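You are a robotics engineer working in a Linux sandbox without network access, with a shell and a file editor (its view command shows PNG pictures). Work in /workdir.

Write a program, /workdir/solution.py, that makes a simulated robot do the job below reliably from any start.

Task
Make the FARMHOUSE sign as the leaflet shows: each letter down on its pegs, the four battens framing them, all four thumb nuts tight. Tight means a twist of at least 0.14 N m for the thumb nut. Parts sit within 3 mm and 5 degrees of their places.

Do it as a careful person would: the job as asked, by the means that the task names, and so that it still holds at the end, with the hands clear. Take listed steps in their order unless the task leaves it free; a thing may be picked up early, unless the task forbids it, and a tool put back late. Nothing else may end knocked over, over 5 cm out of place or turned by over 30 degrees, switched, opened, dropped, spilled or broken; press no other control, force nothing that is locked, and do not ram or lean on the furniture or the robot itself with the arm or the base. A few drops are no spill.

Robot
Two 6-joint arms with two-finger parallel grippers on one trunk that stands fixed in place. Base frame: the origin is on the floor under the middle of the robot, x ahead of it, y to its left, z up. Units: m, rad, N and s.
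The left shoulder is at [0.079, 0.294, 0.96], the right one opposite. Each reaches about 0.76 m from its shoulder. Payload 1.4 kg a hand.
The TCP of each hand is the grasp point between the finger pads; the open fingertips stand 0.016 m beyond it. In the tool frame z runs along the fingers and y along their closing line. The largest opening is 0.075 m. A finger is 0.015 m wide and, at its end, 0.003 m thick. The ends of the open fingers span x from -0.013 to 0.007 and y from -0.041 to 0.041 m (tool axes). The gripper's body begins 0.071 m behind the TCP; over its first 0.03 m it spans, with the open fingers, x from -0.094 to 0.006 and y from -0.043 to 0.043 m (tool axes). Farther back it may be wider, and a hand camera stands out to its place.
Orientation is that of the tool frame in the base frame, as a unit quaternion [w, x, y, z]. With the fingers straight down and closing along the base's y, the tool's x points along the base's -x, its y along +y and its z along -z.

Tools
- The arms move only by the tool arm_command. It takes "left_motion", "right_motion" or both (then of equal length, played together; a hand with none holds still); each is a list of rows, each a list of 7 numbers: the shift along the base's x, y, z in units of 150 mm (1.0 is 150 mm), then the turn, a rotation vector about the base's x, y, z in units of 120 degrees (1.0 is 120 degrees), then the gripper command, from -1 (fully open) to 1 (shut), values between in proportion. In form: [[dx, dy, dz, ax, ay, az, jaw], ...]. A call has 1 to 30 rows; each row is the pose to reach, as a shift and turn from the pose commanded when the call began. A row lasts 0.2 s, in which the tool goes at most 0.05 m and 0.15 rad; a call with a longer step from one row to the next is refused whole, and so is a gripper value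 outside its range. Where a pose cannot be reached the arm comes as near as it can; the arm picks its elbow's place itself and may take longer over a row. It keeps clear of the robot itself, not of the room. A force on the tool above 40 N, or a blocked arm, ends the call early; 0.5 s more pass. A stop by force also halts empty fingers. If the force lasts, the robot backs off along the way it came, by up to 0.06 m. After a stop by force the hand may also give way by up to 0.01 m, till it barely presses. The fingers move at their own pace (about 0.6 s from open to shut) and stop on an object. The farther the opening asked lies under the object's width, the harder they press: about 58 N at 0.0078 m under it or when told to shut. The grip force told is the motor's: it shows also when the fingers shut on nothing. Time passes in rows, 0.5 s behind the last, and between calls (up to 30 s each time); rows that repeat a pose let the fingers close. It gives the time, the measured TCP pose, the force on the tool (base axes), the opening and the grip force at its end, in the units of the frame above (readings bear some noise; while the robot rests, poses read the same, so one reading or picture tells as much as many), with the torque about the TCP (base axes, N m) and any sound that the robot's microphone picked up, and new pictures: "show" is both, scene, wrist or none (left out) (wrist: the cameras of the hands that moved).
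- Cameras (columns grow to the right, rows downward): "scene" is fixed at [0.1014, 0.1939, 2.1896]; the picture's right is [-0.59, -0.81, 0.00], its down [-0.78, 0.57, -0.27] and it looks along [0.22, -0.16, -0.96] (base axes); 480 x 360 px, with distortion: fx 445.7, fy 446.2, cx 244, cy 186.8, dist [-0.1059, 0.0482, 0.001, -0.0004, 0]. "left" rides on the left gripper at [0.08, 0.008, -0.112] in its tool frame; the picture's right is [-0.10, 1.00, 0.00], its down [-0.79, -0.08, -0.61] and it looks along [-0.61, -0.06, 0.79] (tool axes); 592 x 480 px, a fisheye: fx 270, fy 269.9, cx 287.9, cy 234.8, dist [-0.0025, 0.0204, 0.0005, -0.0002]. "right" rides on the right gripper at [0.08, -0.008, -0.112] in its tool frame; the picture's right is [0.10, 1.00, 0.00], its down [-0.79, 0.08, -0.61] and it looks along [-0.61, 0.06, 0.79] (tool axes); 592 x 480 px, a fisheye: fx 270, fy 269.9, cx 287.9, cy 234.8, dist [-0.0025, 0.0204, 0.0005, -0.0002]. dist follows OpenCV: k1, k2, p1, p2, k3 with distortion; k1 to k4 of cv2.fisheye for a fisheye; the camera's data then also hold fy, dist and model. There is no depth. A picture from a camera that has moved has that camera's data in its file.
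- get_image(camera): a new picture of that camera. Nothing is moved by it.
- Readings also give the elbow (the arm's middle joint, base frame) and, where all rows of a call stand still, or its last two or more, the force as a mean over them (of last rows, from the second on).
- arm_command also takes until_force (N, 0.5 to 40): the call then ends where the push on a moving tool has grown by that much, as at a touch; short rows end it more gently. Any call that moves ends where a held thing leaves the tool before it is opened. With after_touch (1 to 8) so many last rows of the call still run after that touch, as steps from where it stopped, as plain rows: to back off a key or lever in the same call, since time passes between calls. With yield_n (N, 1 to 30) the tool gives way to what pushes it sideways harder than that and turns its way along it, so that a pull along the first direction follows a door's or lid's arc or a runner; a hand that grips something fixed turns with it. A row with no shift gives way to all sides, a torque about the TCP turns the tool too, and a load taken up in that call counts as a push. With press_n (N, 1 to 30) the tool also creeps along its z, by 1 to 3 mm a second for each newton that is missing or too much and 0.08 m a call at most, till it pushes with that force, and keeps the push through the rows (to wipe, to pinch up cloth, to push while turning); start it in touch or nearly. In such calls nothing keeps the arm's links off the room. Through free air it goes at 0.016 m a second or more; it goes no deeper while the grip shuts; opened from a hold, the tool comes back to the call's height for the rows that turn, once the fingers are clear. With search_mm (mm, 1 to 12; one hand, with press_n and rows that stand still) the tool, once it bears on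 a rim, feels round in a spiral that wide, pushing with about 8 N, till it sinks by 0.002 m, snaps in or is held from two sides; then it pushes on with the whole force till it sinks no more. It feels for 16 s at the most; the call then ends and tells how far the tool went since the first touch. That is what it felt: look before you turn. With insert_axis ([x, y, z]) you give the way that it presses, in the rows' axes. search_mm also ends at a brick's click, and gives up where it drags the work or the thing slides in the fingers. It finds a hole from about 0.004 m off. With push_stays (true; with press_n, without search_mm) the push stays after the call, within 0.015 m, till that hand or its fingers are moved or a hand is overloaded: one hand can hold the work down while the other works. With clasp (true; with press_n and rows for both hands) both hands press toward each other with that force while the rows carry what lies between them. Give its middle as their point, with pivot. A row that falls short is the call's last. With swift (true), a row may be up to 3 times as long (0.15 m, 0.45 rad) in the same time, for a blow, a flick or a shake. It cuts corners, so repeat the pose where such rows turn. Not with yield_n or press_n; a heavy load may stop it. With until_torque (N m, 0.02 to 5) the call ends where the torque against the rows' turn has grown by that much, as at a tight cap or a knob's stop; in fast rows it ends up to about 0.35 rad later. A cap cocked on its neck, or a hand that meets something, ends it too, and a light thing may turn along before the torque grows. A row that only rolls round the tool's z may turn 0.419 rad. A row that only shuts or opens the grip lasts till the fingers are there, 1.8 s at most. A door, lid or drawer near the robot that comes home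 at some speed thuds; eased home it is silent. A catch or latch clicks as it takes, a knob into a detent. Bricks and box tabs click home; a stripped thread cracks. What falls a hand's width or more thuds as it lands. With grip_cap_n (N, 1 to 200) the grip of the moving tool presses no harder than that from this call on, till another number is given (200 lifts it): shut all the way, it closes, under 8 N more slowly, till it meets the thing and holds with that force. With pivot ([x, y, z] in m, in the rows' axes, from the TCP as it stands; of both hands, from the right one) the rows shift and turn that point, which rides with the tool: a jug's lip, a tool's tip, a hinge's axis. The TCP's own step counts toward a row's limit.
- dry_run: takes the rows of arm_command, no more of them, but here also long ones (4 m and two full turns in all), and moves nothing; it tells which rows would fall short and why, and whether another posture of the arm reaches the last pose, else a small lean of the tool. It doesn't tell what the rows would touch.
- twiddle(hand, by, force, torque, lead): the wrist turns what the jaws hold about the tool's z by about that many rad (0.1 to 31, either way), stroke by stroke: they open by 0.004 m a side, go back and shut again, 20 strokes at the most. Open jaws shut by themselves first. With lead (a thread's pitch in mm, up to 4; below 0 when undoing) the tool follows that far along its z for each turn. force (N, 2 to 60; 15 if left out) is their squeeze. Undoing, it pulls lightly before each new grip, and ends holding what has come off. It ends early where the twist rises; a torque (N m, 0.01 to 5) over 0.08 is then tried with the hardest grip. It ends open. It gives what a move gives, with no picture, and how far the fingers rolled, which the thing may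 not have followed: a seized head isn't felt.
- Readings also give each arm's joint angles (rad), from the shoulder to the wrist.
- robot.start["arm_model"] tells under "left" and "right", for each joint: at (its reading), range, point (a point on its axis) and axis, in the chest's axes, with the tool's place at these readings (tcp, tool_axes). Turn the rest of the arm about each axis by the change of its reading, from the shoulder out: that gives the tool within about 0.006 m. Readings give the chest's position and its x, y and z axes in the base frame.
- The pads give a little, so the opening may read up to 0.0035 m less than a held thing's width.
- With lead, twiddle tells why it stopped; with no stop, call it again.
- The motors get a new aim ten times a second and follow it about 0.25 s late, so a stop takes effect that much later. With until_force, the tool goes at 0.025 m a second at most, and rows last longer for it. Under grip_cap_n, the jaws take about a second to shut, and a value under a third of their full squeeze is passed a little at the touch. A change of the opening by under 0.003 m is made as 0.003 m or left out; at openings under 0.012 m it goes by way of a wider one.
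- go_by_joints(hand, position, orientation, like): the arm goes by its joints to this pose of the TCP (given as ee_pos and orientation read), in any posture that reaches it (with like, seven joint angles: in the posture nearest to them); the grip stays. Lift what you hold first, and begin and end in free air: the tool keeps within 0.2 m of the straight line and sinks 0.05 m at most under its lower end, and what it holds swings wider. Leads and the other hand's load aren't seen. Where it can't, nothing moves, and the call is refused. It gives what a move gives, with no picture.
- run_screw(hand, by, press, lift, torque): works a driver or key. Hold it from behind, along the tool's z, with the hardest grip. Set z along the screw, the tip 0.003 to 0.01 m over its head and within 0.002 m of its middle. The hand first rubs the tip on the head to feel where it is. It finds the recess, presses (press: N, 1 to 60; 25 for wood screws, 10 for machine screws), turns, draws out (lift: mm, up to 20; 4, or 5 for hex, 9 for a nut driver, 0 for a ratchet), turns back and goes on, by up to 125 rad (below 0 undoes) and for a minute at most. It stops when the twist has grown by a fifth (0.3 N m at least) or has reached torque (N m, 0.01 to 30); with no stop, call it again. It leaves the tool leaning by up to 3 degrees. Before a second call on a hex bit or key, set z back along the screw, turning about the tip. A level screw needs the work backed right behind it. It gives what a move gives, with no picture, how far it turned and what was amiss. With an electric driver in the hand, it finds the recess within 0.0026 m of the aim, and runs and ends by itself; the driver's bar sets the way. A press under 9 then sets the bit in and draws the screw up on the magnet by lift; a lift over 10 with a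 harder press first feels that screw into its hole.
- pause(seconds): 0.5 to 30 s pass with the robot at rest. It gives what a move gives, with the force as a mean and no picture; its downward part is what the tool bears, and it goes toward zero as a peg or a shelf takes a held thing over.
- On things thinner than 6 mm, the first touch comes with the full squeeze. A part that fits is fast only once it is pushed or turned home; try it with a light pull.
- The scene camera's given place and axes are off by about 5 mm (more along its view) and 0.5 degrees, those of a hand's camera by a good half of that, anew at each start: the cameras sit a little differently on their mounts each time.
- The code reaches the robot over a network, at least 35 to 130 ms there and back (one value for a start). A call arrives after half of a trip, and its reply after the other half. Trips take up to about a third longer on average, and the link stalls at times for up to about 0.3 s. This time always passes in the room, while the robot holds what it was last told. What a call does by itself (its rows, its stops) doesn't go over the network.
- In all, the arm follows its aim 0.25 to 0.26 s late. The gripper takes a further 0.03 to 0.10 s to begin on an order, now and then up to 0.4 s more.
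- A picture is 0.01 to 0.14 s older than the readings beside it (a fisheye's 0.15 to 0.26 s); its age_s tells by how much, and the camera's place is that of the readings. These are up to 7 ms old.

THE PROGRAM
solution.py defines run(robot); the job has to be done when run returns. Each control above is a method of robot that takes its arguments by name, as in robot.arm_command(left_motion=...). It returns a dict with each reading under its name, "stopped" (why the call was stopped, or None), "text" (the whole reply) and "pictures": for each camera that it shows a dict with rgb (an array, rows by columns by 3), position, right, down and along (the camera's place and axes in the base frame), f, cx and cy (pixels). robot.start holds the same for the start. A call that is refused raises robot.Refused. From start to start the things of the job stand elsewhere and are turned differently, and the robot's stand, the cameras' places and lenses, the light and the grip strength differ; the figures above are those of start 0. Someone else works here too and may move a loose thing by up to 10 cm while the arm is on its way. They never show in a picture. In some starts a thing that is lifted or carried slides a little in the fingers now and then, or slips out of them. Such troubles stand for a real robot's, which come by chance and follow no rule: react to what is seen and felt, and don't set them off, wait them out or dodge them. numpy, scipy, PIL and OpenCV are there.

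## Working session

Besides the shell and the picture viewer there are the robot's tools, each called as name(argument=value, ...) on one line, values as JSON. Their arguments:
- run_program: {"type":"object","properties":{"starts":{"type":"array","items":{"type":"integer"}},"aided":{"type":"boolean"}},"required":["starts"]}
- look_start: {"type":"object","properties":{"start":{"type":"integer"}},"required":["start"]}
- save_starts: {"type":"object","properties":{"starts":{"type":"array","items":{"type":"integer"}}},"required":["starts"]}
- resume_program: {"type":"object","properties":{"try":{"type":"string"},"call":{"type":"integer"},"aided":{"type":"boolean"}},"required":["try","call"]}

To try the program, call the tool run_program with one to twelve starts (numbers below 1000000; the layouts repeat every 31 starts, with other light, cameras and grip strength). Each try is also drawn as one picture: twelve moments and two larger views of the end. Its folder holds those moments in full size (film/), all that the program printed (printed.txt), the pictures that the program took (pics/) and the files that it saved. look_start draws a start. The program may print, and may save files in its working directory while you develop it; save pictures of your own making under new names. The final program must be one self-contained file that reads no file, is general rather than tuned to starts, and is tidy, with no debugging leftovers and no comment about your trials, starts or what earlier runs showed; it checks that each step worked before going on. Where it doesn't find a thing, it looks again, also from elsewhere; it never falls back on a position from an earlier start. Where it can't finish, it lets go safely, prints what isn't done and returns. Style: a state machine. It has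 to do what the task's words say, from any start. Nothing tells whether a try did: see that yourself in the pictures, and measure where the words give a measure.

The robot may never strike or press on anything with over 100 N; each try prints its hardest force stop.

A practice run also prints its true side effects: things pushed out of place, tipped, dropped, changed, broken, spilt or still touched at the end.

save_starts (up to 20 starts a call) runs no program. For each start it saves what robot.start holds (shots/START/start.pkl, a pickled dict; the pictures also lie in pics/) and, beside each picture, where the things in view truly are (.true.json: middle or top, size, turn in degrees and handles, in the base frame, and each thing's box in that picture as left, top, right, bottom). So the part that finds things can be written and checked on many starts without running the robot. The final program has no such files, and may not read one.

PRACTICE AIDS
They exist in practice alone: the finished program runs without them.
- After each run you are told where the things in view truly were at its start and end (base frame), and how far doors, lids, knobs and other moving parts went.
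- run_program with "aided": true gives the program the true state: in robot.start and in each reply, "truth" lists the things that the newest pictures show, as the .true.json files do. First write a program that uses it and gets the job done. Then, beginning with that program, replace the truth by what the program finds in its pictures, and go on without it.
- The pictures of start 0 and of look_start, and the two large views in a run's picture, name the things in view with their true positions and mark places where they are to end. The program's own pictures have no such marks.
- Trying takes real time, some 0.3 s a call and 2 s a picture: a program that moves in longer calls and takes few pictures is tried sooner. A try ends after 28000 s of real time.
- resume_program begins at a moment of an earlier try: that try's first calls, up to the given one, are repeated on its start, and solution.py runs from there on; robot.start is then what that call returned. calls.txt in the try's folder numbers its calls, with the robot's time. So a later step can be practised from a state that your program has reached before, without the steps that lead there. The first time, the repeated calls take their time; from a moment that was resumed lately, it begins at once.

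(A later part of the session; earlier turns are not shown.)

```bash
cd /workdir; cat src/p6_plan.py
```

```text
# ---------------------------------------------------------------- the table and what lies on it

BOARD_SOLID = (BOARD, shift(z=MAT_Z / 2))
PINS = [(PIN, frame(at=foot)) for foot in PEGS] + [(STUD, frame(at=foot)) for foot in STUDS]
PLACES = {LETTERS[name]: [letter_place(name)] for name in WORD}
PLACES[SHORT] = [flat(side * STUD_X * MM, 0, SHORT.height / 2, np.pi / 2) for side in (-1, 1)]
PLACES[LONG] = [shift(0, side * STUD_Y * MM, LONG.height / 2) for side in (-1, 1)]
PLACES[NUT] = [frame(at=foot + UP * (LONG.height + NUT.height / 2)) for foot in STUDS]
LEAFLET_X, LEAFLET_Y = 0.29, 0.2
STEPS = ("letter", "short batten", "long batten", "nut")


def gap_to(solids, points):
    """The least distance of points from (shape, pose) solids, up to 30 mm."""
    least = 30 * MM
    low, high = points.min(0), points.max(0)
    for shape, pose in solids:
        centre = pose[:3, 3]
        if norm(centre - np.clip(centre, low, high)) < shape.radius + shape.height + least:
            least = min(least, shape.gap((points - centre) @ pose[:3, :3]).min())
    return least


def height_above_ground(points):
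    return min(points[:, 2].min() - TABLE_Z, gap_to([BOARD_SOLID, (MAT, MAT_PLACE)], points))


def on_table(shape, pose):
    """Whether a part could lie there; the pictures on the leaflet are no parts."""
    x, y, z = pose[:3, 3]
    on_leaflet = abs(x) < LEAFLET_X - 0.05 and y > (LEAFLET_Y if shape.kind == "letter" else LEAFLET_Y + 0.08)
    return abs(x) < 0.62 and -0.21 < y < 0.42 and TABLE_Z - 8 * MM < z < 50 * MM and not on_leaflet


class Part:
    """A part of the kit: its pose in the board's frame, if known, and the place it has been put on."""

    def __init__(self, shape):
        self.shape = shape
        self.pose, self.merit, self.place = None, 0.0, None
        self.last_seen = None
        self.failures = 0
        self.inspected = self.tight = False

    def forget(self):
        if self.pose is not None:
            self.last_seen = self.pose[:3, 3]
        self.pose, self.merit, self.place = None, 0.0, None
        self.inspected = False

    def covers(self, shape, pose):
        """Whether another thing at that pose would be this one, seen again."""
        offset = pose[:3, 3] - self.pose[:3, 3]
        return ((norm(offset[:2]) < 20 * MM and abs(offset[2]) < 11 * MM)
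                or self.shape.gap(apply(inverse(self.pose), pose[:3, 3])) < 5 * MM
                or shape.gap(apply(inverse(pose), self.pose[:3, 3])) < 5 * MM)


class Lost(Trouble):
    """A part is not where it should be."""

    def __init__(self, part):
        super().__init__(f"the {part.shape.name} does not show where it should be")
        part.forget()


class Table:
    """What is known of the parts."""

    def __init__(self):
        self.parts = [Part(shape) for shape, places in PLACES.items() for _ in places]

    def solids(self, but=None):
        return [(part.shape, part.pose) for part in self.parts if part.pose is not None and part is not but]

    def landmarks(self):
        return [(part.shape, part.pose) for part in self.parts if part.place is not None and part.shape is not NUT]

    def missing(self):
        return [part for part in self.parts if part.pose is None]

    def open_parts(self):
        """The parts of the first step that is not done."""
        for kind in STEPS:
            parts = [part for part in self.parts if part.shape.kind == kind and part.place is None]
            if parts:
                return parts
        return []

    def free_places(self, shape):
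        return [place for place in PLACES[shape] if not any(part.place is place for part in self.parts)]

    def note(self, shape, fit):
        """Takes in a sighting, unless a better one contradicts it."""
        rivals = [part for part in self.parts if part.pose is not None and part.covers(shape, fit.pose)]
        if not on_table(shape, fit.pose) or any(part.place is not None or part.merit >= fit.merit for part in rivals):
            return
        loose = [part for part in self.parts if part.shape is shape and part.place is None]
        own = min(loose, key=lambda part: (part not in rivals, part.merit), default=None)
        if own is not None and own.merit < fit.merit:
            for part in rivals:
                part.forget()
            own.pose, own.merit, own.inspected = fit.pose, fit.merit, False

    def search(self, view, around, reach, floor=MAT_Z):
        """Looks in a picture for the kinds of parts that are missing or doubtful."""
        wanted = {part.shape for part in self.parts if part.place is None
                  and (part.pose is None or (part.shape.kind == "letter" and part.merit < 0.6 * part.shape.size))}
        names = [name for name in WORD if LETTERS[name] in wanted]
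        found = [(LETTERS[name], fit) for name, fit in find_letters(view, names, floor, around, reach)] if names else []
        if SHORT in wanted:
            found += [(SHORT, fit) for fit in find_battens(view, SHORT, floor, around, reach + 0.05, np.arange(0, 180, 4) * DEG)]
        if LONG in wanted:
            found += [(LONG, fit) for fit in find_battens(view, LONG, floor, around, 0.35, np.arange(-21, 21.1, 1.5) * DEG)]
        if NUT in wanted:
            found += [(NUT, fit) for fit in find_nuts(view, floor, around, reach + 0.05)]
        for shape, fit in sorted(found, key=lambda pair: -pair[1].merit):
            if fit.share > 0.75:
                fit.pose = resting(shape, fit.pose, view.eye)
                self.note(shape, fit)


# ---------------------------------------------------------------- planning holds and moves

PAD = np.array([0, 0, 10 * MM])
HOVER = 35 * MM
GIVE = 4 * MM
LEANS = (0, 6, -6, 12, -12, 18, -18, 24, -24, 30, -30, 36, -36)
PITCHES = np.array([10, 0, 20, 30, 40, -12]) * DEG
SCREWING_PITCH, NUT_YAW = 10 * DEG, 125 * DEG
# Pitch and roll of the hand at a nut, in degrees: to screw it on, and to fetch it or turn it over.
SCREWING = [(10, 0)]
FETCHING = [(pitch, 0) for pitch in (-33, -22, -6, 10, 24, 36, 47)]
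FETCHING += [(pitch, roll) for pitch in (50, 57, 64) for roll in (-42, -30, -18, 18, 30, 42)]
RELEASE_TILTS = np.array([0, 14, 54, 100, 122, 180]) * DEG
NUT_STOPS = [(x, y) for x in (-0.372, 0.372) for y in np.arange(-0.11, 0.12, 0.055)]
NUT_STOPS += [(x, y) for x in np.arange(-0.21, 0.22, 0.07) for y in (-0.12, 0.12)]


def hand_outline():
    """Points on one finger, with the jaws shut, and on the hand's body and camera."""
    finger = []
    for z in (16, 12, 8, 4, 0, -6, -12, -20, -28, -38, -47, -56):
        thickness = np.interp(z, FINGER_BACK[::-1, 2], FINGER_BACK[::-1, 1])
        far = np.interp(z, [-56, *FINGER_PAD[:0:-1, 2]], [-71, *FINGER_PAD[:0:-1, 0]]) - 1
        finger += [(x, y, z) for x in np.linspace(far, 6.5, int((6.5 - far) / (4 if z > -10 else 8)) + 2)
                   for y in (0, thickness)]
    body = [(x, y, -60) for x in np.linspace(-94, 10, 11) for y in np.linspace(-46, 46, 9)]
    camera = [(x, y, z) for x in (68, 94) for y in (-21, 0, 21) for z in (-99, -123)]
    return np.array(finger) * MM, np.array(body + camera) * MM


FINGER_POINTS, BODY_POINTS = hand_outline()


def hand_points(opening):
    finger = FINGER_POINTS + [0, opening / 2, 0]
    return np.vstack([finger, finger * [1, -1, 1], BODY_POINTS])


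def hand_gap(part, solids, points):
    """The room around a hand's points. A nut may sit deeper or shallower than planned, so the body needs more."""
    gap = gap_to(solids, points)
    return min(gap, gap_to(solids, points[-len(BODY_POINTS):]) - 6 * MM) if part.shape is NUT else gap


def reach_cost(arm, tool):
    """How awkward a pose is for an arm; infinite where it is out of reach or too near the trunk."""
    joints = arm.joints_for(tool)
    room = arm.room(joints)
    body = apply(tool, BODY_POINTS)
    ahead, aside, _ = apply(arm.calibration.board, body).T
    inward = aside * arm.outward
    near = ahead[inward > -0.25].min(initial=1)
    if (room < 0.01 or inward.max() > 0.24 or near < 0.14
            or any(np.abs(joints - other).max() < 0.12 for other in arm.refused)):
        return np.inf
    front = max(LEAFLET_Y, tool[1, 3] + 0.01 if tool[2, 3] < 0.06 else 0)
    leaflet = (body[:, 1] - front - 0.2 * body[:, 2])[np.abs(body[:, 0]) < LEAFLET_X].max(initial=0)
    stretch, fold = max(-20 * DEG - joints[2], 0), max(joints[2] - 45 * DEG, 0)
    return 8 * max(0.2 - room, 0) + stretch + 4 * stretch ** 2 + 6 * fold + 60 * (max(0.175 - near, 0) + leaflet)


def pose_cost(arm, tool):
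    """The reach cost of a pose together with the way up from it."""
    cost = reach_cost(arm, tool)
    return cost if np.isinf(cost) else max(cost, reach_cost(arm, shift(z=HOVER) @ tool))


class Hold:
    """A way to hold a part: the tool in the part's frame as it comes to grip, and once it has gripped.

    A pressed hold is taken with the fingertips on the ground.
    """

    def __init__(self, coming, tool, width, cost, pressed=False):
        self.coming, self.tool, self.width, self.cost, self.pressed = coming, tool, width, cost, pressed
        self.opening = min(width + 16 * MM, FULL_OPENING)


def tips_down(R, middle, floor, opening):
    """The tool, turned by R, with its pads around a vertical line and its fingertips just over a floor."""
    tool = frame(R, middle - R @ PAD)
    return shift(z=floor + 2 * MM - apply(tool, hand_points(opening)[:-len(BODY_POINTS)])[:, 2].min()) @ tool


def holds_on(shape, grips, lean):
    """Holds on a flat part; a batten that is taken with a lean turns square to the pads as they close."""
    for rank, (x, y, closing, width) in enumerate(grips):
        for flip in (0, 180):
            for pitch in PITCHES:
                R, low = pointing((closing - 90 + flip) * DEG, pitch), -shape.height / 2
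                for rise in (0, 3 * MM) if abs(lean) < 15 * DEG else (0,):
                    height = low + rise + (9.5 + 6.5 * abs(np.sin(pitch)) - 6 * (1 - np.cos(pitch))) * MM
                    middle = np.array([x * MM, y * MM, height])
                    tool, leaning = frame(R, middle - R @ PAD), turn([lean, 0, 0]) @ R
                    coming = frame(leaning, middle + UP * 12 * MM * abs(np.sin(lean)) - leaning @ PAD)
                    if abs(lean) > 15 * DEG:
                        coming = tips_down(leaning, middle, low, (width + 16) * MM)
                    cost = 0.2 * rank + 1.5 * abs(pitch - 8 * DEG) + 6 * abs(lean) + rise / (3 * MM)
                    yield Hold(coming, tool, width * MM, cost, abs(lean) > 15 * DEG)


def holds_on_nut(pose, attitudes):
    """Holds on a nut's knob. The gripped nut's frame has its y along the pads' closing line."""
    axis, centre = pose[:3, 2], pose[:3, 3]
    floor, heading = centre[2] + (NUT.rim @ pose[2, :3]).min(), np.arctan2(axis[1], axis[0])
    for yaw in heading + np.arange(0, 360, 15) * DEG:
        for pitch, roll in np.array(attitudes) * DEG:
            R = pointing(yaw, pitch) @ turn(UP * roll)
            skew = axis @ R[:, 1]
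            if abs(skew) < 0.6:
                square = unit(axis - skew * R[:, 1])
                gripped = frame(np.c_[np.cross(R[:, 1], square), R[:, 1], square], centre)
                coming = tips_down(R, centre + axis * 1.5 * MM + R[:, 2] * 3 * MM, floor, NUT.WIDTH + 16 * MM)
                tool = inverse(gripped) @ shift(z=-2 * MM) @ coming
                tool[1, 3] = 0
                cost = abs(pitch - SCREWING_PITCH) + 6 * abs(skew) + 8 * max(pitch - 45 * DEG, -25 * DEG - pitch, 0)
                yield Hold(inverse(pose) @ coming, tool, NUT.WIDTH, cost, True)


class Plan:
    """Which arms take a part by which holds, and where to; place is None for a stop on the way."""

    def __init__(self, part, holds, goal, place, cost):
        self.part, self.holds, self.goal, self.place, self.cost = part, holds, goal, place, cost


class Planner:
    def __init__(self, table, arms):
        self.table, self.arms = table, arms
        self.tried = []

    def obstacles(self, part, pose):
        return self.table.solids(but=part) + PINS + ([BOARD_SOLID] if pose[2, 3] < 5 * MM else [])

    def pick_cost(self, arm, part, pose, hold):
        """The cost of taking a part with a hold; sets the hold's opening to what leaves most room."""
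        tool = pose @ hold.coming
        cost = pose_cost(arm, tool)
        if np.isinf(cost):
            return cost
        solids, best = self.obstacles(part, pose) + [(part.shape, pose)], -1
        for spare in (16,) if hold.pressed else (16, 11, 7):
            opening = min(hold.width + spare * MM, FULL_OPENING)
            points = apply(tool, hand_points(opening))
            gap = hand_gap(part, solids, points) if height_above_ground(points) > 1.5 * MM else -1
            if gap > best:
                best, hold.opening = gap, opening
            if best > 5 * MM:
                break
        tried = sum(side == arm.side and norm(six(inverse(other) @ tool) * [1, 1, 1, 0.1, 0.1, 0.1]) < 0.02
                    for side, other in self.tried)
        return cost + hold.cost + 2 * tried + max(6 - best / MM, 0) ** 2 / 6 if best > 1 * MM else np.inf

    def put_cost(self, arm, part, goal, tool_in_part, width, give=0.0):
        """The cost of putting a held part down; give is how far the fingertips may reach below the ground."""
        tool = shift(z=GIVE * (part.shape is NUT and goal[2, 3] > LONG.height)) @ goal @ tool_in_part
        points = apply(tool, hand_points(width + 5 * MM))
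        if points[-len(BODY_POINTS):, 2].min() < MAT_Z + 6 * MM:
            return np.inf
        cost = pose_cost(arm, tool)
        if np.isinf(cost):
            return cost
        gap = hand_gap(part, self.obstacles(part, goal), points)
        if gap < 0.5 * MM or height_above_ground(points + UP * give) < 0.5 * MM:
            return np.inf
        return cost + max(4 - gap / MM, 0) ** 2 / 6

    def picks(self, part, pose, attitudes=SCREWING):
        """For each team of arms, the holds that each of them can get, cheapest first."""
        shape = part.shape
        leans = np.array(LEANS if isinstance(shape, Batten) else [0]) * DEG
        for team in [self.arms] if shape is LONG else [[arm] for arm in self.arms]:
            for lean in leans:
                options = {}
                for arm in team:
                    holds = holds_on_nut(pose, attitudes) if shape is NUT else self.holds(arm, shape, pose, lean)
                    costs = [(self.pick_cost(arm, part, pose, hold), hold) for hold in holds]
                    options[arm] = sorted((pair for pair in costs if np.isfinite(pair[0])), key=lambda pair: pair[0])
                if all(options.values()):
                    yield options
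                    if max(own[0][0] for own in options.values()) < 0.6:
                        break

    @staticmethod
    def holds(arm, shape, pose, lean):
        """The holds on a flat part; on a long batten, those at the arm's own end that look outward."""
        if shape is not LONG:
            return holds_on(shape, shape.grips, lean)
        grips = [grip for grip in shape.grips if grip[0] * pose[0, 0] * arm.outward > 0]
        return [hold for hold in holds_on(shape, grips, lean) if hold.tool[0, 0] * hold.tool[0, 3] > 0]

    def best(self, part, picks, goals):
        """The cheapest plan that takes a part to one of the (goal, place) pairs, or None."""
        best = None
        for options in picks:
            for goal, place in goals:
                holds, total = {}, 0.0
                for arm, own in options.items():
                    least = np.inf
                    for cost, hold in own:
                        if cost < least:
                            cost += self.put_cost(arm, part, goal, hold.tool, hold.width, GIVE * hold.pressed)
                            if cost < least:
                                least, holds[arm] = cost, hold
                    total += least / len(options)
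                if np.isfinite(total) and (best is None or total < best.cost):
                    best = Plan(part, holds, goal, place, total)
        return best

    def goals(self, shape):
        if shape is NUT:
            turns = (NUT_YAW,)
        else:
            turns = (0, np.pi) if shape.symmetric else (0,)
        return [(place @ flat(0, 0, 0, yaw), place) for place in self.table.free_places(shape) for yaw in turns]

    def direct(self, part, pose):
        if part.shape is NUT and tilt_of(pose) > 20 * DEG:
            return None
        return self.best(part, list(self.picks(part, pose)), self.goals(part.shape))

    def stops(self, part):
        """Free poses on the mat for a part, those nearest to where it belongs first."""
        shape = part.shape
        spots = [(x, -0.118) for x in np.arange(-0.36, 0.361, 0.02)]
        spots += [(side * 0.365, y) for side in (-1, 1) for y in np.arange(-0.1, 0.11, 0.025)]
        homes = np.array([place[:2, 3] for place in self.table.free_places(shape)] or [part.pose[:2, 3]])
        spots.sort(key=lambda spot: norm(homes - spot, axis=1).min() + 0.3 * norm(part.pose[:2, 3] - spot))
        solids = self.table.solids(but=part) + [BOARD_SOLID]
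        rim = shape.rim * [1, 1, 0]
        for x, y in spots:
            poses = [flat(x, y, MAT_Z + shape.height / 2, yaw) for yaw in np.arange(0, 360, 30) * DEG]
            poses = [pose for pose in poses if gap_to(solids, apply(pose, rim)) > 13 * MM
                     and (np.abs(apply(inverse(MAT_PLACE) @ pose, rim)[:, :2]) < MAT.outline.max(0) + 4 * MM).all()]
            if poses:
                yield poses

    def by_way_of_a_stop(self, part):
        """A plan that first lays a part down where it can be taken better, or None."""
        picks, best = list(self.picks(part, part.pose)), None
        if not picks:
            return None
        for count, poses in enumerate(self.stops(part)):
            for pose in poses:
                first = self.best(part, picks, [(pose, None)])
                second = first and (best is None or first.cost < best.cost) and self.direct(part, pose)
                if second and (best is None or first.cost + second.cost < best.cost):
                    first.cost += second.cost
                    best = first
            if best and count >= 1:
                break
        return best

    def onward_cost(self, part, spot, upright):
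        """How well a nut could go on from a stop: to a stud if it stands upright, else by another turn."""
        pose = lying(NUT, np.eye(3), np.r_[spot, 0])
        if gap_to(self.table.solids(but=part), pose[None, :3, 3]) < 29 * MM:
            return np.inf
        if not upright:
            places = [apply(arm.calibration.board, pose[:3, 3]) - SHOULDER[arm.side] for arm in self.arms]
            return 15 * min(abs(norm(place[:2]) - 0.44) for place in places) + 2 * (abs(spot[0]) < 0.3)
        onward = self.direct(part, pose)
        homes = [norm(place[:2, 3] - spot) for place in self.table.free_places(NUT)]
        return onward.cost if onward else 5 + 10 * min(homes, default=0)

    def nut_stop(self, part):
        """A plan that lays a nut on a stop, as nearly upright as one move can turn it, or None."""
        picks = []
        for options in self.picks(part, part.pose, FETCHING):
            (arm, own), = options.items()
            by_angle = {round(np.arctan2(*hold.tool[[0, 2], 2]) / (5 * DEG)): (cost, hold) for cost, hold in own[::-1]}
            picks.append({arm: sorted(by_angle.values(), key=lambda pair: pair[0])})
        best, onward = None, {}
        for tilt in RELEASE_TILTS[RELEASE_TILTS < tilt_of(part.pose) + 20 * DEG]:
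            upright = tilt < 20 * DEG
            turns = [turn(UP * yaw) @ turn([0, way * tilt, 0]) for yaw in np.arange(0, 360, 30) * DEG for way in (1, -1)]
            for spot in NUT_STOPS:
                plan = self.best(part, picks, [(lying(NUT, R, np.r_[spot, 0]), None) for R in turns])
                if plan and (not best or plan.cost + 3 * tilt < best.cost):
                    if (spot, upright) not in onward:
                        onward[spot, upright] = self.onward_cost(part, spot, upright)
                    plan.cost += 3 * tilt + 4 * (not upright) + onward[spot, upright]
                    best = plan if plan.cost < (best.cost if best else np.inf) else best
        return best

    def plan(self, part):
        direct = self.direct(part, part.pose)
        if direct and (direct.cost < 3 or part.shape is LONG):
            return direct
        other = self.nut_stop(part) if part.shape is NUT else self.by_way_of_a_stop(part)
        return other if other and (not direct or other.cost + 1.5 < direct.cost) else direct

    def set_aside(self, part, held):
        """A plan that lays a held part on a free stop, or None."""
        for poses in self.stops(part):
            costs = [sum(self.put_cost(arm, part, pose, inverse(grasp), arm.opening) for arm, grasp in held.items())
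                     for pose in poses]
            if min(costs) < 3:
                return Plan(part, dict.fromkeys(held), poses[np.argmin(costs)], None, min(costs))
        return None

    @staticmethod
    def swing(arm, place, grasp, height, until=None):
        """True joint angles that turn a hand about a stud, from as far clockwise as it gets to the other end."""
        def tool(yaw):
            turned = place @ flat(0, 0, 0, yaw) @ grasp
            return shift(z=height - turned[2, 3]) @ turned

        def reached(yaw):
            return arm.room(arm.joints_for(tool(yaw))) > 0.06 and np.isfinite(reach_cost(arm, tool(yaw)))

        ends = [NUT_YAW, NUT_YAW]
        for end, step in ((0, -4 * DEG), (1, 4 * DEG)):
            while reached(ends[end] + step):
                ends[end] += step
        low, high = ends[0], ends[1] if until is None else until
        return [arm.joints_for(tool(yaw)) for yaw in np.linspace(low, high, int((high - low) / 0.38) + 2)]

    def side_view(self, part, sights):
        """An arm and a pose from which a nut shows from the side, unlike the earlier sights; or None."""
        pose, best, least = lying(NUT, np.eye(3), part.pose[:3, 3]), None, np.inf
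        for hold in holds_on_nut(pose, FETCHING):
            tool = shift(z=HOVER) @ pose @ hold.coming
            sight = unit(apply(tool, nominal_mount("left")[:3, 3]) - pose[:3, 3])
            apart = min([norm(sight - other) for other in sights] + [1.0])
            cost = 6 * (1 - apart) + (2 if sights else 6) * abs(np.arccos(sight[2]) - 62 * DEG)
            if cost < least and gap_to(self.table.solids() + PINS, apply(tool, hand_points(hold.opening))) > 8 * MM:
                for arm in self.arms:
                    if cost + reach_cost(arm, tool) < least:
                        best, least = (arm, tool), cost + reach_cost(arm, tool)
        return best

    @staticmethod
    def viewpoint(arm, spot, distance, yaw=None):
        """A pose from which the arm's camera sees a spot well, or None."""
        sight = np.array([-np.sin(20 * DEG), 0, np.cos(20 * DEG)])
        best, least = None, np.inf
        for own in np.arange(0, 360, 30) * DEG:
            for pitch in np.array([-25, -10, 5, 20, 35]) * DEG:
                R = pointing(own, pitch)
                for stretch in (1, 1.25, 1.55):
                    tool = frame(R, spot - R @ (stretch * distance * sight + nominal_mount(arm.side)[:3, 3]))
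                    cost = abs(pitch + 10 * DEG) + 2 * (stretch - 1)
                    cost += 0.3 * abs(arm.joints_for(tool)[5]) if yaw is None else abs(wrap(own - yaw))
                    if cost < least and apply(tool, hand_points(FULL_OPENING))[:, 2].min() > 55 * MM:
                        cost += reach_cost(arm, tool)
                        if cost < least:
                            best, least = tool, cost
        return best
```

```bash
cd /workdir; cat src/p7_cell.py
```

```text
# ---------------------------------------------------------------- looking and moving over the table

IN_HAND = np.array([3 * MM, 3 * MM, 3 * MM, 0.1, 0.1, 0.1])
SURVEY = [(0.1, -0.125), (0.28, -0.125), (0.41, -0.06), (0.41, 0.08), (0.36, 0.22), (0.17, 0.15), (0.2, 0.28),
          (0.5, 0.18), (0.5, -0.1), (0.0, 0.0), (0.2, 0.0)]


class Cell:
    """The robot at its table: pictures tied to the board, and moves that keep clear of things."""

    def __init__(self, robot):
        self.body = Body(robot)
        self.calibration = self.body.calibration
        self.arms = list(self.body.arms.values())
        self.table = Table()
        self.planner = Planner(self.table, self.arms)
        self.parked = set()
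        self.load, self.held = None, {}

    def see(self, arm, learn=True):
        """A picture, with its tool's pose fitted to the board where that is in sight."""
        view = self.body.look(arm)
        doubt = self.calibration.doubt(arm.side, arm.q, arm.way)
        if np.trace(doubt[3:, 3:]) > 0.03 ** 2:
            view.tool = self.calibration.board @ arm.tool
            board = find_board(view, self.calibration.state[2])
            view.tool = arm.tool if board is None else inverse(board) @ view.tool
            doubt = doubt if board is None else 100 * MODEL_DOUBT
        if arm in self.held:
            self.load.pose = view.tool @ self.held[arm]
        fit = fit_board(view, 4 * doubt, (8, 5, 3, 2, 2), self.table.solids(), self.table.landmarks())
        view.tied = fit.share > 0.6 and fit.count > 80
        if view.tied:
            view.tool = fit.pose
            if learn:
                self.calibration.update(arm.side, arm.q, arm.way, fit.pose, fit.information)
            if arm.gains is None:
                arm.gains = colour_gains(view)
        view.to_arm = inverse(view.tool) @ arm.tool
        return view

    def measure(self, view, part, pose, spread=LYING):
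        """Fits a part near a pose; gives None if it is not there."""
        shape, others = part.shape, self.table.solids(but=part)
        if shape is NUT:
            return self.measure_nut(view, part, pose, others)

        def starts():
            yield pose
            yield fit_lying(view, shape, pose, others).pose
            for slide in np.array([3.5, -3.5, 7, -7, 11, -11]) * MM:
                for axis in view.tool[:3, :3].T:
                    yield shift(*(slide * axis)) @ pose

        best = Fit(pose)
        for start in starts():
            fit = view.fit(shape.close_edges, pose, spread, (6, 4, 2, 2), others, start=start)
            best = fit if fit.merit > best.merit else best
            if best.share > 0.92:
                break
        return best if best.share > 0.8 and best.count > 25 else None

    def measure_nut(self, view, part, pose, others):
        """A nut in the fingers shows little of itself; where it does not fit, their opening vouches for it."""
        if part is not self.load:
            fit = fit_nut_nearby(view, pose, others)
            return fit if fit.share > 0.55 and fit.count > 20 else None
        fit = view.fit(NUT.edges, pose, [3 * MM, 0.5 * MM, 1.5 * MM, 0.005, 0.02, 0.005], (8, 5, 3, 2, 2), others)
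        if fit.share > 0.6 and fit.count > 8:
            return fit
        return Fit(pose) if abs(view.opening - NUT.WIDTH) < 4 * MM else None

    def locate(self, part, arms, spread=LYING):
        """Measures a part with the cameras of the hands that are at it, and gives their views."""
        views, poses = {}, {}
        for arm in arms:
            views[arm] = self.see(arm, learn=len(self.held) < 2)
            guess = views[arm].tool @ self.held[arm] if self.held else part.pose
            fit = self.measure(views[arm], part, guess, spread)
            if not fit:
                raise Lost(part)
            poses[arm] = fit.pose
        part.pose = fit.pose
        if len(arms) == 2:
            ends = {self.end_of(arm, pose): pose for arm, pose in poses.items()}
            a, b = (apply(ends[end], np.r_[part.shape.holes[end], 0]) for end in (0, 1))
            across = unit(np.cross(ends[0][:3, 2] + ends[1][:3, 2], b - a))
            part.pose = frame(np.c_[unit(b - a), across, np.cross(unit(b - a), across)], (a + b) / 2)
        for arm in self.held:
            self.held[arm] = inverse(views[arm].tool) @ part.pose
        return views

    @staticmethod
    def end_of(arm, pose):
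        """Which of a long batten's two holes is on this arm's side."""
        return int(pose[0, 0] * arm.outward > 0)

    def check_neighbours(self, view, part):
        """Measures the loose parts in sight near a part again, and forgets those that are gone."""
        for other in self.table.parts:
            if other is part or other.pose is None or other.place is not None or other.shape in (LONG, NUT):
                continue
            if norm(other.pose[:3, 3] - part.pose[:3, 3]) < 0.1:
                shown = view.visible_edges(other.shape.edges, other.pose, self.table.solids(but=other))
                if len(shown) > 0.7 * len(other.shape.edges(apply(inverse(other.pose), view.eye))):
                    fit = self.measure(view, other, other.pose)
                    if fit:
                        other.pose = fit.pose

    def outline(self, arm):
        """Points of the hand and of what it holds, in the tool's frame."""
        points = hand_points(arm.opening)
        if arm not in self.held:
            return points
        return np.vstack([points, apply(self.held[arm], self.load.shape.rim)])

    def route(self, arm, goal):
        """True joint angles that lead up, across and down to a pose."""
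        points, solids = self.outline(arm), self.table.solids(but=self.load) + PINS
        for height in (28 * MM, 42 * MM, 60 * MM) if arm in self.held else (60 * MM,):
            def raised(tool):
                return shift(z=max(height - apply(tool, points)[:, 2].min(), 0)) @ tool

            start, end = arm.joints_for(raised(arm.tool)), arm.joints_for(raised(goal))
            tools = [raised(arm.tool_at(joints)) for joints in np.linspace(start, end, 40)]
            if min(gap_to(solids, apply(tool, points)) for tool in tools) > 10 * MM:
                break
        steps = np.array([six(inverse(A) @ B) for A, B in zip(tools, tools[1:])])
        rows = np.r_[0, np.cumsum(np.maximum(norm(steps[:, :3], axis=1) / 0.038, norm(steps[:, 3:], axis=1) / 0.118))]
        picks = np.interp(np.linspace(0, rows[-1], int(rows[-1]) + 2), rows, np.arange(40))
        across = [arm.joints_for(between(tools[min(int(i), 38)], tools[min(int(i), 38) + 1], i - min(int(i), 38)))
                  for i in picks]
        return arm.line(arm.tool, tools[0], 0.025) + across + across[-1:] + arm.line(tools[-1], goal, 0.025)

    def travel(self, goals):
        """Takes arms to their poses, after the arm that has none has made way."""
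        for arm in self.arms:
            if arm not in goals:
                self.park(arm)
        self.parked -= set(goals)
        self.body.follow({arm: self.route(arm, goal) for arm, goal in goals.items()})

    def park(self, arm):
        if arm not in self.parked:
            rest = inverse(self.calibration.board) @ frame(pointing(0), (0.33, -0.41 * arm.outward, 0.94))
            self.body.follow({arm: self.route(arm, rest)})
            self.parked.add(arm)

    def look_at(self, arm, spot, distance, yaw=None):
        tool = self.planner.viewpoint(arm, np.asarray(spot), distance, yaw)
        if tool is None:
            return None
        self.travel({arm: tool})
        return self.see(arm)
```

```bash
cd /workdir; head -c 29000 src/p8_job.py
```

```text
# ---------------------------------------------------------------- the job

ENGAGE = {"letter": PEG_HEIGHT, "short batten": STUD_HEIGHT, "long batten": STUD_HEIGHT - LONG.height / 2,
          "nut": STUD_HEIGHT - LONG.height}
TOLERANCE = 1.1 * MM
MOST_FAILURES = 8
STROKE_GRASP = frame(pointing(0, SCREWING_PITCH)) @ frame(at=-PAD)
STROKE_HEIGHT, STROKE_OPENING = LONG.height + 20 * MM, NUT.WIDTH + 16 * MM
LOOSE_TURNS, TWIST = 4.2, 0.27


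class Job:
    """The state machine: each state is a method that returns the next one."""

    def __init__(self, robot):
        self.robot = robot
        self.cell = Cell(robot)
        self.body, self.table, self.planner = self.cell.body, self.cell.table, self.cell.planner
        self.plan = None
        self.attempts, self.pinned, self.grasps = 0, set(), {}
        self.aims = {}
        self.troubles = 0

    def run(self, state):
        while state:
            try:
                state = state()
            except (Trouble, self.robot.Refused) as trouble:
                print(f"{state.__name__}: {trouble}")
                self.troubles += 1
                state = self.recover if self.troubles < 60 else None

    def wake(self):
        """Finds the board with each hand's camera."""
        for arm in self.cell.arms:
            self.body.take_command(arm)
            for x, y in ((0.33, 0.15), (0.4, 0.1), (0.28, 0.1)):
                if self.cell.see(arm).tied:
                    break
                self.cell.travel({arm: inverse(self.cell.calibration.board)
                                  @ frame(pointing(0), (x, -y * arm.outward, 0.97))})
            else:
                print("The board is not in sight.")
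                return self.finish
        return self.calibrate

    def calibrate(self):
        """Looks at the board in several postures, which tells how far each arm's readings are off."""
        for arm in self.cell.arms:
            side = arm.outward
            for x, distance, yaw in ((0.18, 0.28, 0), (0.2, 0.22, 55), (0.12, 0.2, -30), (0.18, 0.2, 90)):
                self.cell.look_at(arm, (side * x, -0.01, 0), distance, (90 + side * yaw) * DEG)
        return self.survey

    def survey(self):
        """Looks over the table until no part is missing."""
        for spots, wanted in ((SURVEY[:6], self.table.parts), (SURVEY[6:], self.table.open_parts())):
            for arm in self.cell.arms[::-1]:
                for x, y in spots:
                    spot = (arm.outward * x, y, MAT_Z)
                    view = any(part.pose is None for part in wanted) and self.cell.look_at(arm, spot, 0.22)
                    if view:
                        self.table.search(view, spot, 0.14)
        return self.choose

    def seek(self):
        """Looks for the missing parts where they were last seen, then everywhere."""
        for part in self.table.missing():
            for distance, yaw in ((0.26, None), (0.22, 30 * DEG), (0.22, 150 * DEG)):
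                if part.pose is None and part.last_seen is not None:
                    spot = np.r_[part.last_seen[:2], MAT_Z]
                    arm = min(self.cell.arms, key=lambda arm: -arm.outward * spot[0])
                    view = self.cell.look_at(arm, spot, distance, yaw)
                    for floor in (MAT_Z, 8 * MM):
                        if view and part.pose is None:
                            self.table.search(view, spot, 0.15, floor)
            part.last_seen = None
        return self.survey if any(part.pose is None for part in self.table.open_parts()) else self.choose

    def choose(self):
        """Picks the next part of the present step and plans its way."""
        parts = self.table.open_parts()
        if not parts:
            return self.tighten
        if max(part.failures for part in parts) > MOST_FAILURES:
            return self.finish
        known = [part for part in parts if part.pose is not None]
        if len(known) < len(parts):
            for part in parts:
                part.failures += 2 * (part.pose is None)
            return self.seek
        for part in known:
            part.pose = resting(part.shape, part.pose)
        if known[0].shape is NUT:
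            return self.choose_nut
        known.sort(key=lambda part: part.pose[1, 3] if part.shape is LONG else abs(PLACES[part.shape][0][0, 3]))
        for part in known:
            self.plan = self.planner.direct(part, part.pose)
            if self.plan and self.plan.cost < 2 + part.failures:
                return self.vet
        self.plan = min(filter(None, map(self.planner.plan, known)), key=lambda plan: plan.cost, default=None)
        return self.vet if self.plan else self.finish

    def choose_nut(self):
        """Picks the nut that lies nearest to a free stud, and plans its way once it is known how it lies."""
        def distance(part):
            return min(norm(place[:2, 3] - part.pose[:2, 3]) for place in self.table.free_places(NUT))

        part = min(self.table.open_parts(), key=lambda part: distance(part) + 0.05 * part.failures)
        if not part.inspected:
            self.plan = Plan(part, {}, part.pose, None, 0)
            return self.inspect
        self.plan = self.planner.plan(part)
        if not self.plan:
            part.failures += 2
            part.forget()
        return self.vet if self.plan else self.choose

    def inspect(self):
        """Looks at a nut from several sides till it is plain which way up it lies."""
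        part, sights, total, clearest = self.plan.part, [], 0, None
        for _ in range(4):
            arm, tool = self.planner.side_view(part, sights) or (None, None)
            if arm is None:
                break
            self.cell.travel({arm: tool})
            self.body.jaws({arm: STROKE_OPENING})
            view = self.cell.see(arm)
            sights.append(unit(view.eye - part.pose[:3, 3]))
            fits = fit_nut_all_ways(view, part.pose[:3, 3], self.table.solids(but=part))
            closeness = max(fit.closeness for fit in fits)
            if closeness > 0.5:
                total = total + ramp(closeness, 0.5, 0.75) ** 2 * np.array([nut_likeness(view, fit) for fit in fits])
                clearest = fits if not clearest or closeness > max(fit.closeness for fit in clearest) else clearest
                axes = np.array([fit.pose[:3, 2] for fit in clearest])
                if total.max() > total[axes @ axes[total.argmax()] < np.cos(45 * DEG)].max() + 0.15:
                    break
            elif not clearest and len(sights) > 1:
                break
        if sights and not clearest:
            raise Lost(part)
        if clearest:
            part.pose = resting(NUT, clearest[total.argmax()].pose)
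        part.inspected = True
        return self.choose

    def vet(self):
        """Has the robot confirm that it can take the plan's poses."""
        plan = self.plan
        for arm, hold in plan.holds.items():
            for tool in (plan.part.pose @ hold.coming, plan.goal @ hold.tool):
                if not self.body.allows(arm, tool) or not self.body.allows(arm, shift(z=HOVER) @ tool):
                    return self.choose
        return self.approach

    def approach(self):
        """Brings the open hands over the part and measures it from there."""
        part, holds = self.plan.part, self.plan.holds
        planned = part.pose
        self.cell.travel({arm: shift(z=HOVER) @ planned @ hold.coming for arm, hold in holds.items()})
        self.body.jaws({arm: hold.opening for arm, hold in holds.items()})
        for height in (19 * MM, 0):
            views = self.cell.locate(part, holds)
            for arm, hold in holds.items():
                if height:
                    self.cell.check_neighbours(views[arm], part)
                change = six(inverse(planned @ hold.coming) @ part.pose @ hold.coming)
                if norm(change[:3]) > 12 * MM or norm(change[3:]) > 10 * DEG:
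                    raise Trouble(f"the {part.shape.name} lies otherwise than planned")
            self.aims = {arm: shift(z=height) @ part.pose @ hold.coming @ views[arm].to_arm for arm, hold in holds.items()}
            self.body.settle(self.aims, 2.5 * MM + height / 4)
        return self.grip

    def grip(self):
        """Shuts the fingers, lifts the part a little and measures how it sits in them."""
        part, holds = self.plan.part, self.plan.holds
        pressed = {arm: shift(z=-2 * MM) @ self.aims[arm] for arm, hold in holds.items() if hold.pressed}
        if pressed:
            self.body.move(pressed, 0.003, push=-3 * UP)
        misses = {arm: six(inverse(pressed.get(arm, self.aims[arm])) @ arm.tool) * [1, 0, 1, 0, 1, 0] for arm in holds}
        self.body.jaws(dict.fromkeys(holds, 0.0))
        if any(abs(arm.opening - hold.width) > 8 * MM for arm, hold in holds.items()):
            raise Trouble(f"the fingers missed the {part.shape.name}")
        self.cell.load = part
        self.cell.held = {arm: inverse(hold.tool @ small(misses[arm])) for arm, hold in holds.items()}
        self.body.move({arm: shift(z=25 * MM) @ arm.tool for arm in holds}, 0.01, free=False)
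        self.attempts, self.pinned = 0, set()
        return self.carry

    def sight_load(self):
        """Measures the held part, and keeps for each arm the tool's pose in that part's frame."""
        cell = self.cell
        views = cell.locate(cell.load, list(cell.held), IN_HAND)
        self.grasps = {arm: inverse(cell.held[arm]) @ view.to_arm for arm, view in views.items()}

    def tools_for(self, pose):
        return {arm: pose @ grasp for arm, grasp in self.grasps.items()}

    def carry(self):
        """Takes the part over its goal."""
        plan = self.plan
        self.sight_load()
        if any(np.isinf(self.planner.put_cost(arm, plan.part, plan.goal, inverse(grasp), arm.opening - 3 * MM, 1.5 * GIVE))
               for arm, grasp in self.cell.held.items()):
            raise Trouble(f"the {plan.part.shape.name} sits otherwise in the fingers than planned")
        self.take_over(shift(z=10 * MM + (0 if plan.place is None else ENGAGE[plan.part.shape.kind])) @ plan.goal)
        return self.lay_down if plan.place is None else self.align

    def take_over(self, above):
        if len(self.grasps) == 1:
            self.cell.travel(self.tools_for(above))
            return
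        height = STUD_HEIGHT + 18 * MM + LONG.height / 2
        for pose in (self.cell.load.pose, above):
            self.body.move(self.tools_for(shift(z=height - pose[2, 3]) @ pose), 0.012, free=False)

    def lay_down(self):
        """Sets the part down at its stop on the mat."""
        for height, push in ((6 * MM, None), (0, -1.5 * UP)):
            self.sight_load()
            self.body.move(self.tools_for(shift(z=height) @ self.plan.goal), 0.005, free=False, push=push)
        return self.release

    def holes(self, pose):
        """The lower ends of the held part's holes at a pose."""
        shape = self.plan.part.shape
        return apply(pose, at_height(shape.holes, 0 if shape is LONG else -shape.height / 2))

    def align(self):
        """Steers the holes over their pegs or studs, just above the tips."""
        part = self.plan.part
        dither = 1.2 * MM * (self.attempts > 0) * np.array([np.cos(2.4 * self.attempts), np.sin(2.4 * self.attempts)])
        tips = shift(*dither, ENGAGE[part.shape.kind]) @ self.plan.goal
        for step in range(6):
            self.sight_load()
            steer = self.steer_one if len(self.grasps) == 1 else self.steer_two
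            if steer(tips, TOLERANCE + 0.25 * MM * max(step - 1, 0)):
                break
        else:
            self.sight_load()
        return self.engage if part.shape is NUT else self.insert

    def steer_one(self, tips, tolerance):
        """Corrects one hand so that its shoulder alone will lower the holes onto the tips; True if they are there."""
        (arm,), pose = self.grasps, self.plan.part.pose
        holes = self.holes(pose)
        rates = arm.rates(holes.mean(0))
        slope = rates[:3, 1] / rates[2, 1]
        errors = self.holes(tips) - holes
        height = -errors[:, 2].mean()
        misses = (errors + slope * height)[:, :2]
        worst = norm(misses, axis=1).max()
        if not 1.5 * MM < height < 7 * MM or worst > 5 * MM or np.ptp(errors[:, 2]) > 2.5 * MM:
            self.body.move(self.tools_for(shift(*(slope * 4 * MM)) @ tips), 0.003)
        elif worst > tolerance:
            wanted = np.r_[misses.mean(0), wrap(yaw_of(tips) - yaw_of(pose))]
            rates = np.r_[rates[:2] - np.outer(slope[:2], rates[2]), rates[5:]]
            self.body.follow({arm: [arm.joints + np.r_[0, 0, 0, np.linalg.solve(rates[:, 3:], 0.8 * wanted)]]})
        else:
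            return True
        return False

    def steer_two(self, tips, tolerance):
        """Corrects the hands whose end of a long batten is not on its stud yet; True if those ends are over the tips."""
        pose = self.plan.part.pose
        errors = self.holes(shift(z=4 * MM) @ tips) - self.holes(pose)
        loose = {arm: errors[self.cell.end_of(arm, pose)] for arm in self.grasps if arm not in self.pinned}
        if all(norm(error[:2]) < tolerance and abs(error[2]) < 2.5 * MM for error in loose.values()):
            return True
        self.body.move({arm: shift(*error) @ arm.tool for arm, error in loose.items()}, 0.003, free=False)
        return False

    def press_on(self, arms):
        """Lowers the holes onto the tips and presses lightly; gives the tools' poses for holes at the tips."""
        over = self.tools_for(shift(z=ENGAGE[self.plan.part.shape.kind]) @ self.plan.goal)
        paths = {}
        for arm in arms:
            drop = min(over[arm][2, 3] - arm.tool[2, 3], -0.5 * MM)
            rate = arm.rates(self.holes(self.plan.part.pose).mean(0))[2, 1]
            paths[arm] = (list(np.linspace(arm.joints, arm.joints + np.eye(6)[1] * drop / rate, 4)[1:])
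                          if len(over) == 1 else arm.line(arm.tool, shift(z=drop) @ arm.tool, 0.002))
        self.body.follow(paths, push=-5 * UP)
        return over

    def insert(self):
        """Presses the holes onto their pins, stirring where they stand on the tips."""
        loose = [arm for arm in self.grasps if arm not in self.pinned]
        over = self.press_on(loose)
        for force in (0, 1.5, 2.2):
            if force:
                self.body.stir(loose, force, 0.12 * force * (len(over) == 1))
            self.pinned |= {arm for arm in loose if arm.tool[2, 3] < over[arm][2, 3] - 4.5 * MM}
            loose = [arm for arm in loose if arm not in self.pinned]
            if not loose:
                return self.seat
        return self.retry

    def seat(self):
        """Pushes the part down along its pins, and eases it where it catches."""
        home = self.tools_for(self.plan.goal)
        high = list(home)
        for force in (0, 2, 3.2):
            if force:
                self.body.move({arm: shift(z=2 * MM) @ arm.tool for arm in high}, 0.003, push=-2.5 * UP)
                self.body.stir(high, force, 0)
            self.body.move({arm: home[arm] for arm in high}, 0.004, push=-5 * UP)
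            high = [arm for arm, tool in home.items() if arm.tool[2, 3] > tool[2, 3] + 4 * MM]
            if not high:
                return self.release
        self.pinned = set()
        return self.retry

    def engage(self):
        """Sets the nut on its stud, gives it a first turn and tries it with a light pull."""
        cell, plan = self.cell, self.plan
        (arm, grasp), = self.grasps.items()
        self.press_on([arm])
        self.body.stir([arm], 1.5, 0)
        held, cell.held, cell.load = cell.held, {}, None
        plan.part.pose = plan.part.place = plan.place
        path = self.planner.swing(arm, plan.place, grasp, arm.tool[2, 3] - 3 * MM, NUT_YAW)
        self.body.follow({arm: path[::-1]}, free=False)
        low = arm.tool
        self.body.move({arm: shift(z=6 * MM) @ low}, 0.003, free=False)
        if arm.tool[2, 3] < low[2, 3] + 3 * MM:
            self.body.move({arm: low}, 0.003, free=False)
            return self.run_down
        cell.held, cell.load, plan.part.place = held, plan.part, None
        self.body.move({arm: shift(z=12 * MM) @ arm.tool}, 0.004, free=False)
        return self.retry

    def strokes(self, arm, part, turns, squeeze):
        """Turns a nut stroke by stroke, with a grip so light that it slips once the nut is seated."""
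        path = self.planner.swing(arm, part.place, STROKE_GRASP, STROKE_HEIGHT)
        for _ in range(max(round(turns * 2 * np.pi / max(path[-1][5] - path[0][5], 1)), 1)):
            self.body.stroke(arm, path, STROKE_OPENING, squeeze)
            if arm.opening < NUT.WIDTH - 5 * MM:
                raise Lost(part)
        self.body.jaws({arm: STROKE_OPENING})
        return path

    def run_down(self):
        """Runs the nut down to just above the batten, so that the frame stays level for the other nuts."""
        (arm,) = self.grasps
        self.strokes(arm, self.plan.part, LOOSE_TURNS, 15)
        self.body.move({arm: shift(z=HOVER) @ arm.tool}, 0.01)
        self.cell.calibration.loosen_board(1 * MM)
        return self.choose

    def tighten(self):
        """Runs the next nut home and tightens it."""
        loose = [part for part in self.table.parts if part.shape is NUT and not part.tight]
        part = min(loose, key=lambda part: (part.failures > MOST_FAILURES, part.place[0, 3]), default=None)
        if part is None or part.failures > MOST_FAILURES:
            return self.finish
        self.plan = Plan(part, {}, part.place, part.place, 0)
        arm = max(self.cell.arms, key=lambda arm: arm.outward * part.place[0, 3])
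        start = arm.tool_at(self.planner.swing(arm, part.place, STROKE_GRASP, STROKE_HEIGHT)[0])
        self.cell.travel({arm: shift(z=HOVER) @ start})
        self.body.jaws({arm: STROKE_OPENING})
        self.body.move({arm: start @ self.cell.see(arm).to_arm}, 0.007)
        for turns in (1.9, 0.7, 1.3, 2):
            path = self.strokes(arm, part, turns, 25)
            self.body.follow({arm: path[:5]}, free=False)
            part.tight = self.wrench(arm, part.place, max(-arm.twist, 0.11) + TWIST)
            if part.tight:
                break
            self.body.follow({arm: path[:1]}, free=False)
        self.body.move({arm: shift(z=HOVER) @ arm.tool}, 0.01)
        self.cell.calibration.loosen_board(1 * MM)
        part.failures += 3 * (not part.tight)
        return self.tighten

    def wrench(self, arm, place, twist):
        """Turns a nut on with the hardest grip, in small steps; True if the wrist comes to bear that twist."""
        self.body.jaws({arm: 0.0})
        start, step = arm.q[5], 0.035
        while arm.twist < twist and start - arm.q[5] < 1.1 and step < 0.3:
            before = arm.q[5]
            turning = np.linalg.solve(arm.rates(place[:3, 3]), [0, 0, 0, 0, 0, -step])
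            self.body.send({arm: [arm.command + turning] * 2})
            step = 0.035 + (before - arm.q[5]) * (1.5 if arm.twist < twist - TWIST / 2 else 0.6)
        reached = arm.twist >= twist
        self.body.relax([arm])
        self.body.jaws({arm: STROKE_OPENING})
        return reached

    def retry(self):
        """Lifts the holes that have not gone on back over the tips."""
        over = self.tools_for(shift(z=ENGAGE[self.plan.part.shape.kind] + 9 * MM) @ self.plan.goal)
        self.body.move({arm: tool for arm, tool in over.items() if arm not in self.pinned}, 0.005, free=False)
        self.attempts += 1
        if self.attempts > 8:
            raise Trouble(f"the {self.plan.part.shape.name} does not go onto its pins")
        return self.align

    def release(self):
        """Lets go and draws the hands up."""
        cell, arms = self.cell, list(self.cell.held)
        self.body.relax(arms)
        self.body.jaws({arm: min(arm.opening + 8 * MM, FULL_OPENING) for arm in arms})
        cell.load.pose = self.plan.goal
        cell.load, cell.held = None, {}
        self.body.move({arm: shift(z=HOVER) @ arm.tool for arm in arms}, 0.01)
        return self.check

    def check(self):
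        """Measures where the part has come to lie."""
        part, goal = self.plan.part, self.plan.goal
        if part.shape is NUT:
            part.pose, part.inspected = resting(NUT, goal), False
            return self.choose
        self.cell.locate(part, self.plan.holds)
        self.cell.calibration.loosen_board(0.5 * MM)
        if self.plan.place is not None:
            if norm((self.holes(part.pose) - self.holes(goal)) * [1, 1, 0.6], axis=1).max() > 2.5 * MM:
                raise Trouble(f"the {part.shape.name} is not down on its place")
            part.pose, part.place = goal, self.plan.place
        return self.choose

    def recover(self):
        """Frees the hands after a step that did not work."""
        cell = self.cell
        if self.plan:
            self.plan.part.failures += 1
            self.planner.tried += [(arm.side, aim) for arm, aim in self.aims.items()]
        self.aims = {}
        if cell.held and min(arm.opening for arm in cell.held) > 8 * MM:
            return self.set_aside
        return self.let_go

    def set_aside(self):
        """Lays a part that is still in the fingers on a free spot, by the readings alone."""
        cell, held = self.cell, self.cell.held
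        cell.load.pose = next(arm.tool @ grasp for arm, grasp in held.items())
        self.plan = self.planner.set_aside(cell.load, held)
        if self.plan and self.plan.part.failures <= MOST_FAILURES + 2:
            self.grasps = {arm: inverse(grasp) for arm, grasp in held.items()}
            self.body.move({arm: shift(z=HOVER) @ arm.tool for arm in held}, 0.01, free=False)
            cell.load.pose = next(arm.tool @ grasp for arm, grasp in held.items())
            self.take_over(shift(z=20 * MM) @ self.plan.goal)
            self.body.move(self.tools_for(self.plan.goal), 0.004, free=False)
        return self.let_go

    def let_go(self):
        """Opens the fingers and draws the hands up; what they held has to be found again."""
        cell = self.cell
        if cell.load:
            cell.load.pose = next(arm.tool @ grasp for arm, grasp in cell.held.items())
            cell.load.forget()
        cell.load, cell.held = None, {}
        busy = [arm for arm in cell.arms if arm not in cell.parked]
        for arm in busy:
            if arm.jaw > 0.9:
                self.body.relax([arm])
                self.body.jaws({arm: min(arm.opening + 10 * MM, FULL_OPENING)})
        for arm in busy:
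            if arm.tool[2, 3] < 60 * MM:
                self.body.move({arm: shift(z=HOVER) @ arm.tool})
        return self.choose

    def finish(self):
        """Clears the hands and tells what is not done."""
        for arm in self.cell.arms:
            self.cell.park(arm)
        left = [part.shape.name for part in self.table.parts if part.place is None or part.shape is NUT and not part.tight]
        print("Not done: " + ", ".join(left) if left else "The sign is finished.")
        return None


def run(robot):
    job = Job(robot)
    job.run(job.wake)
```

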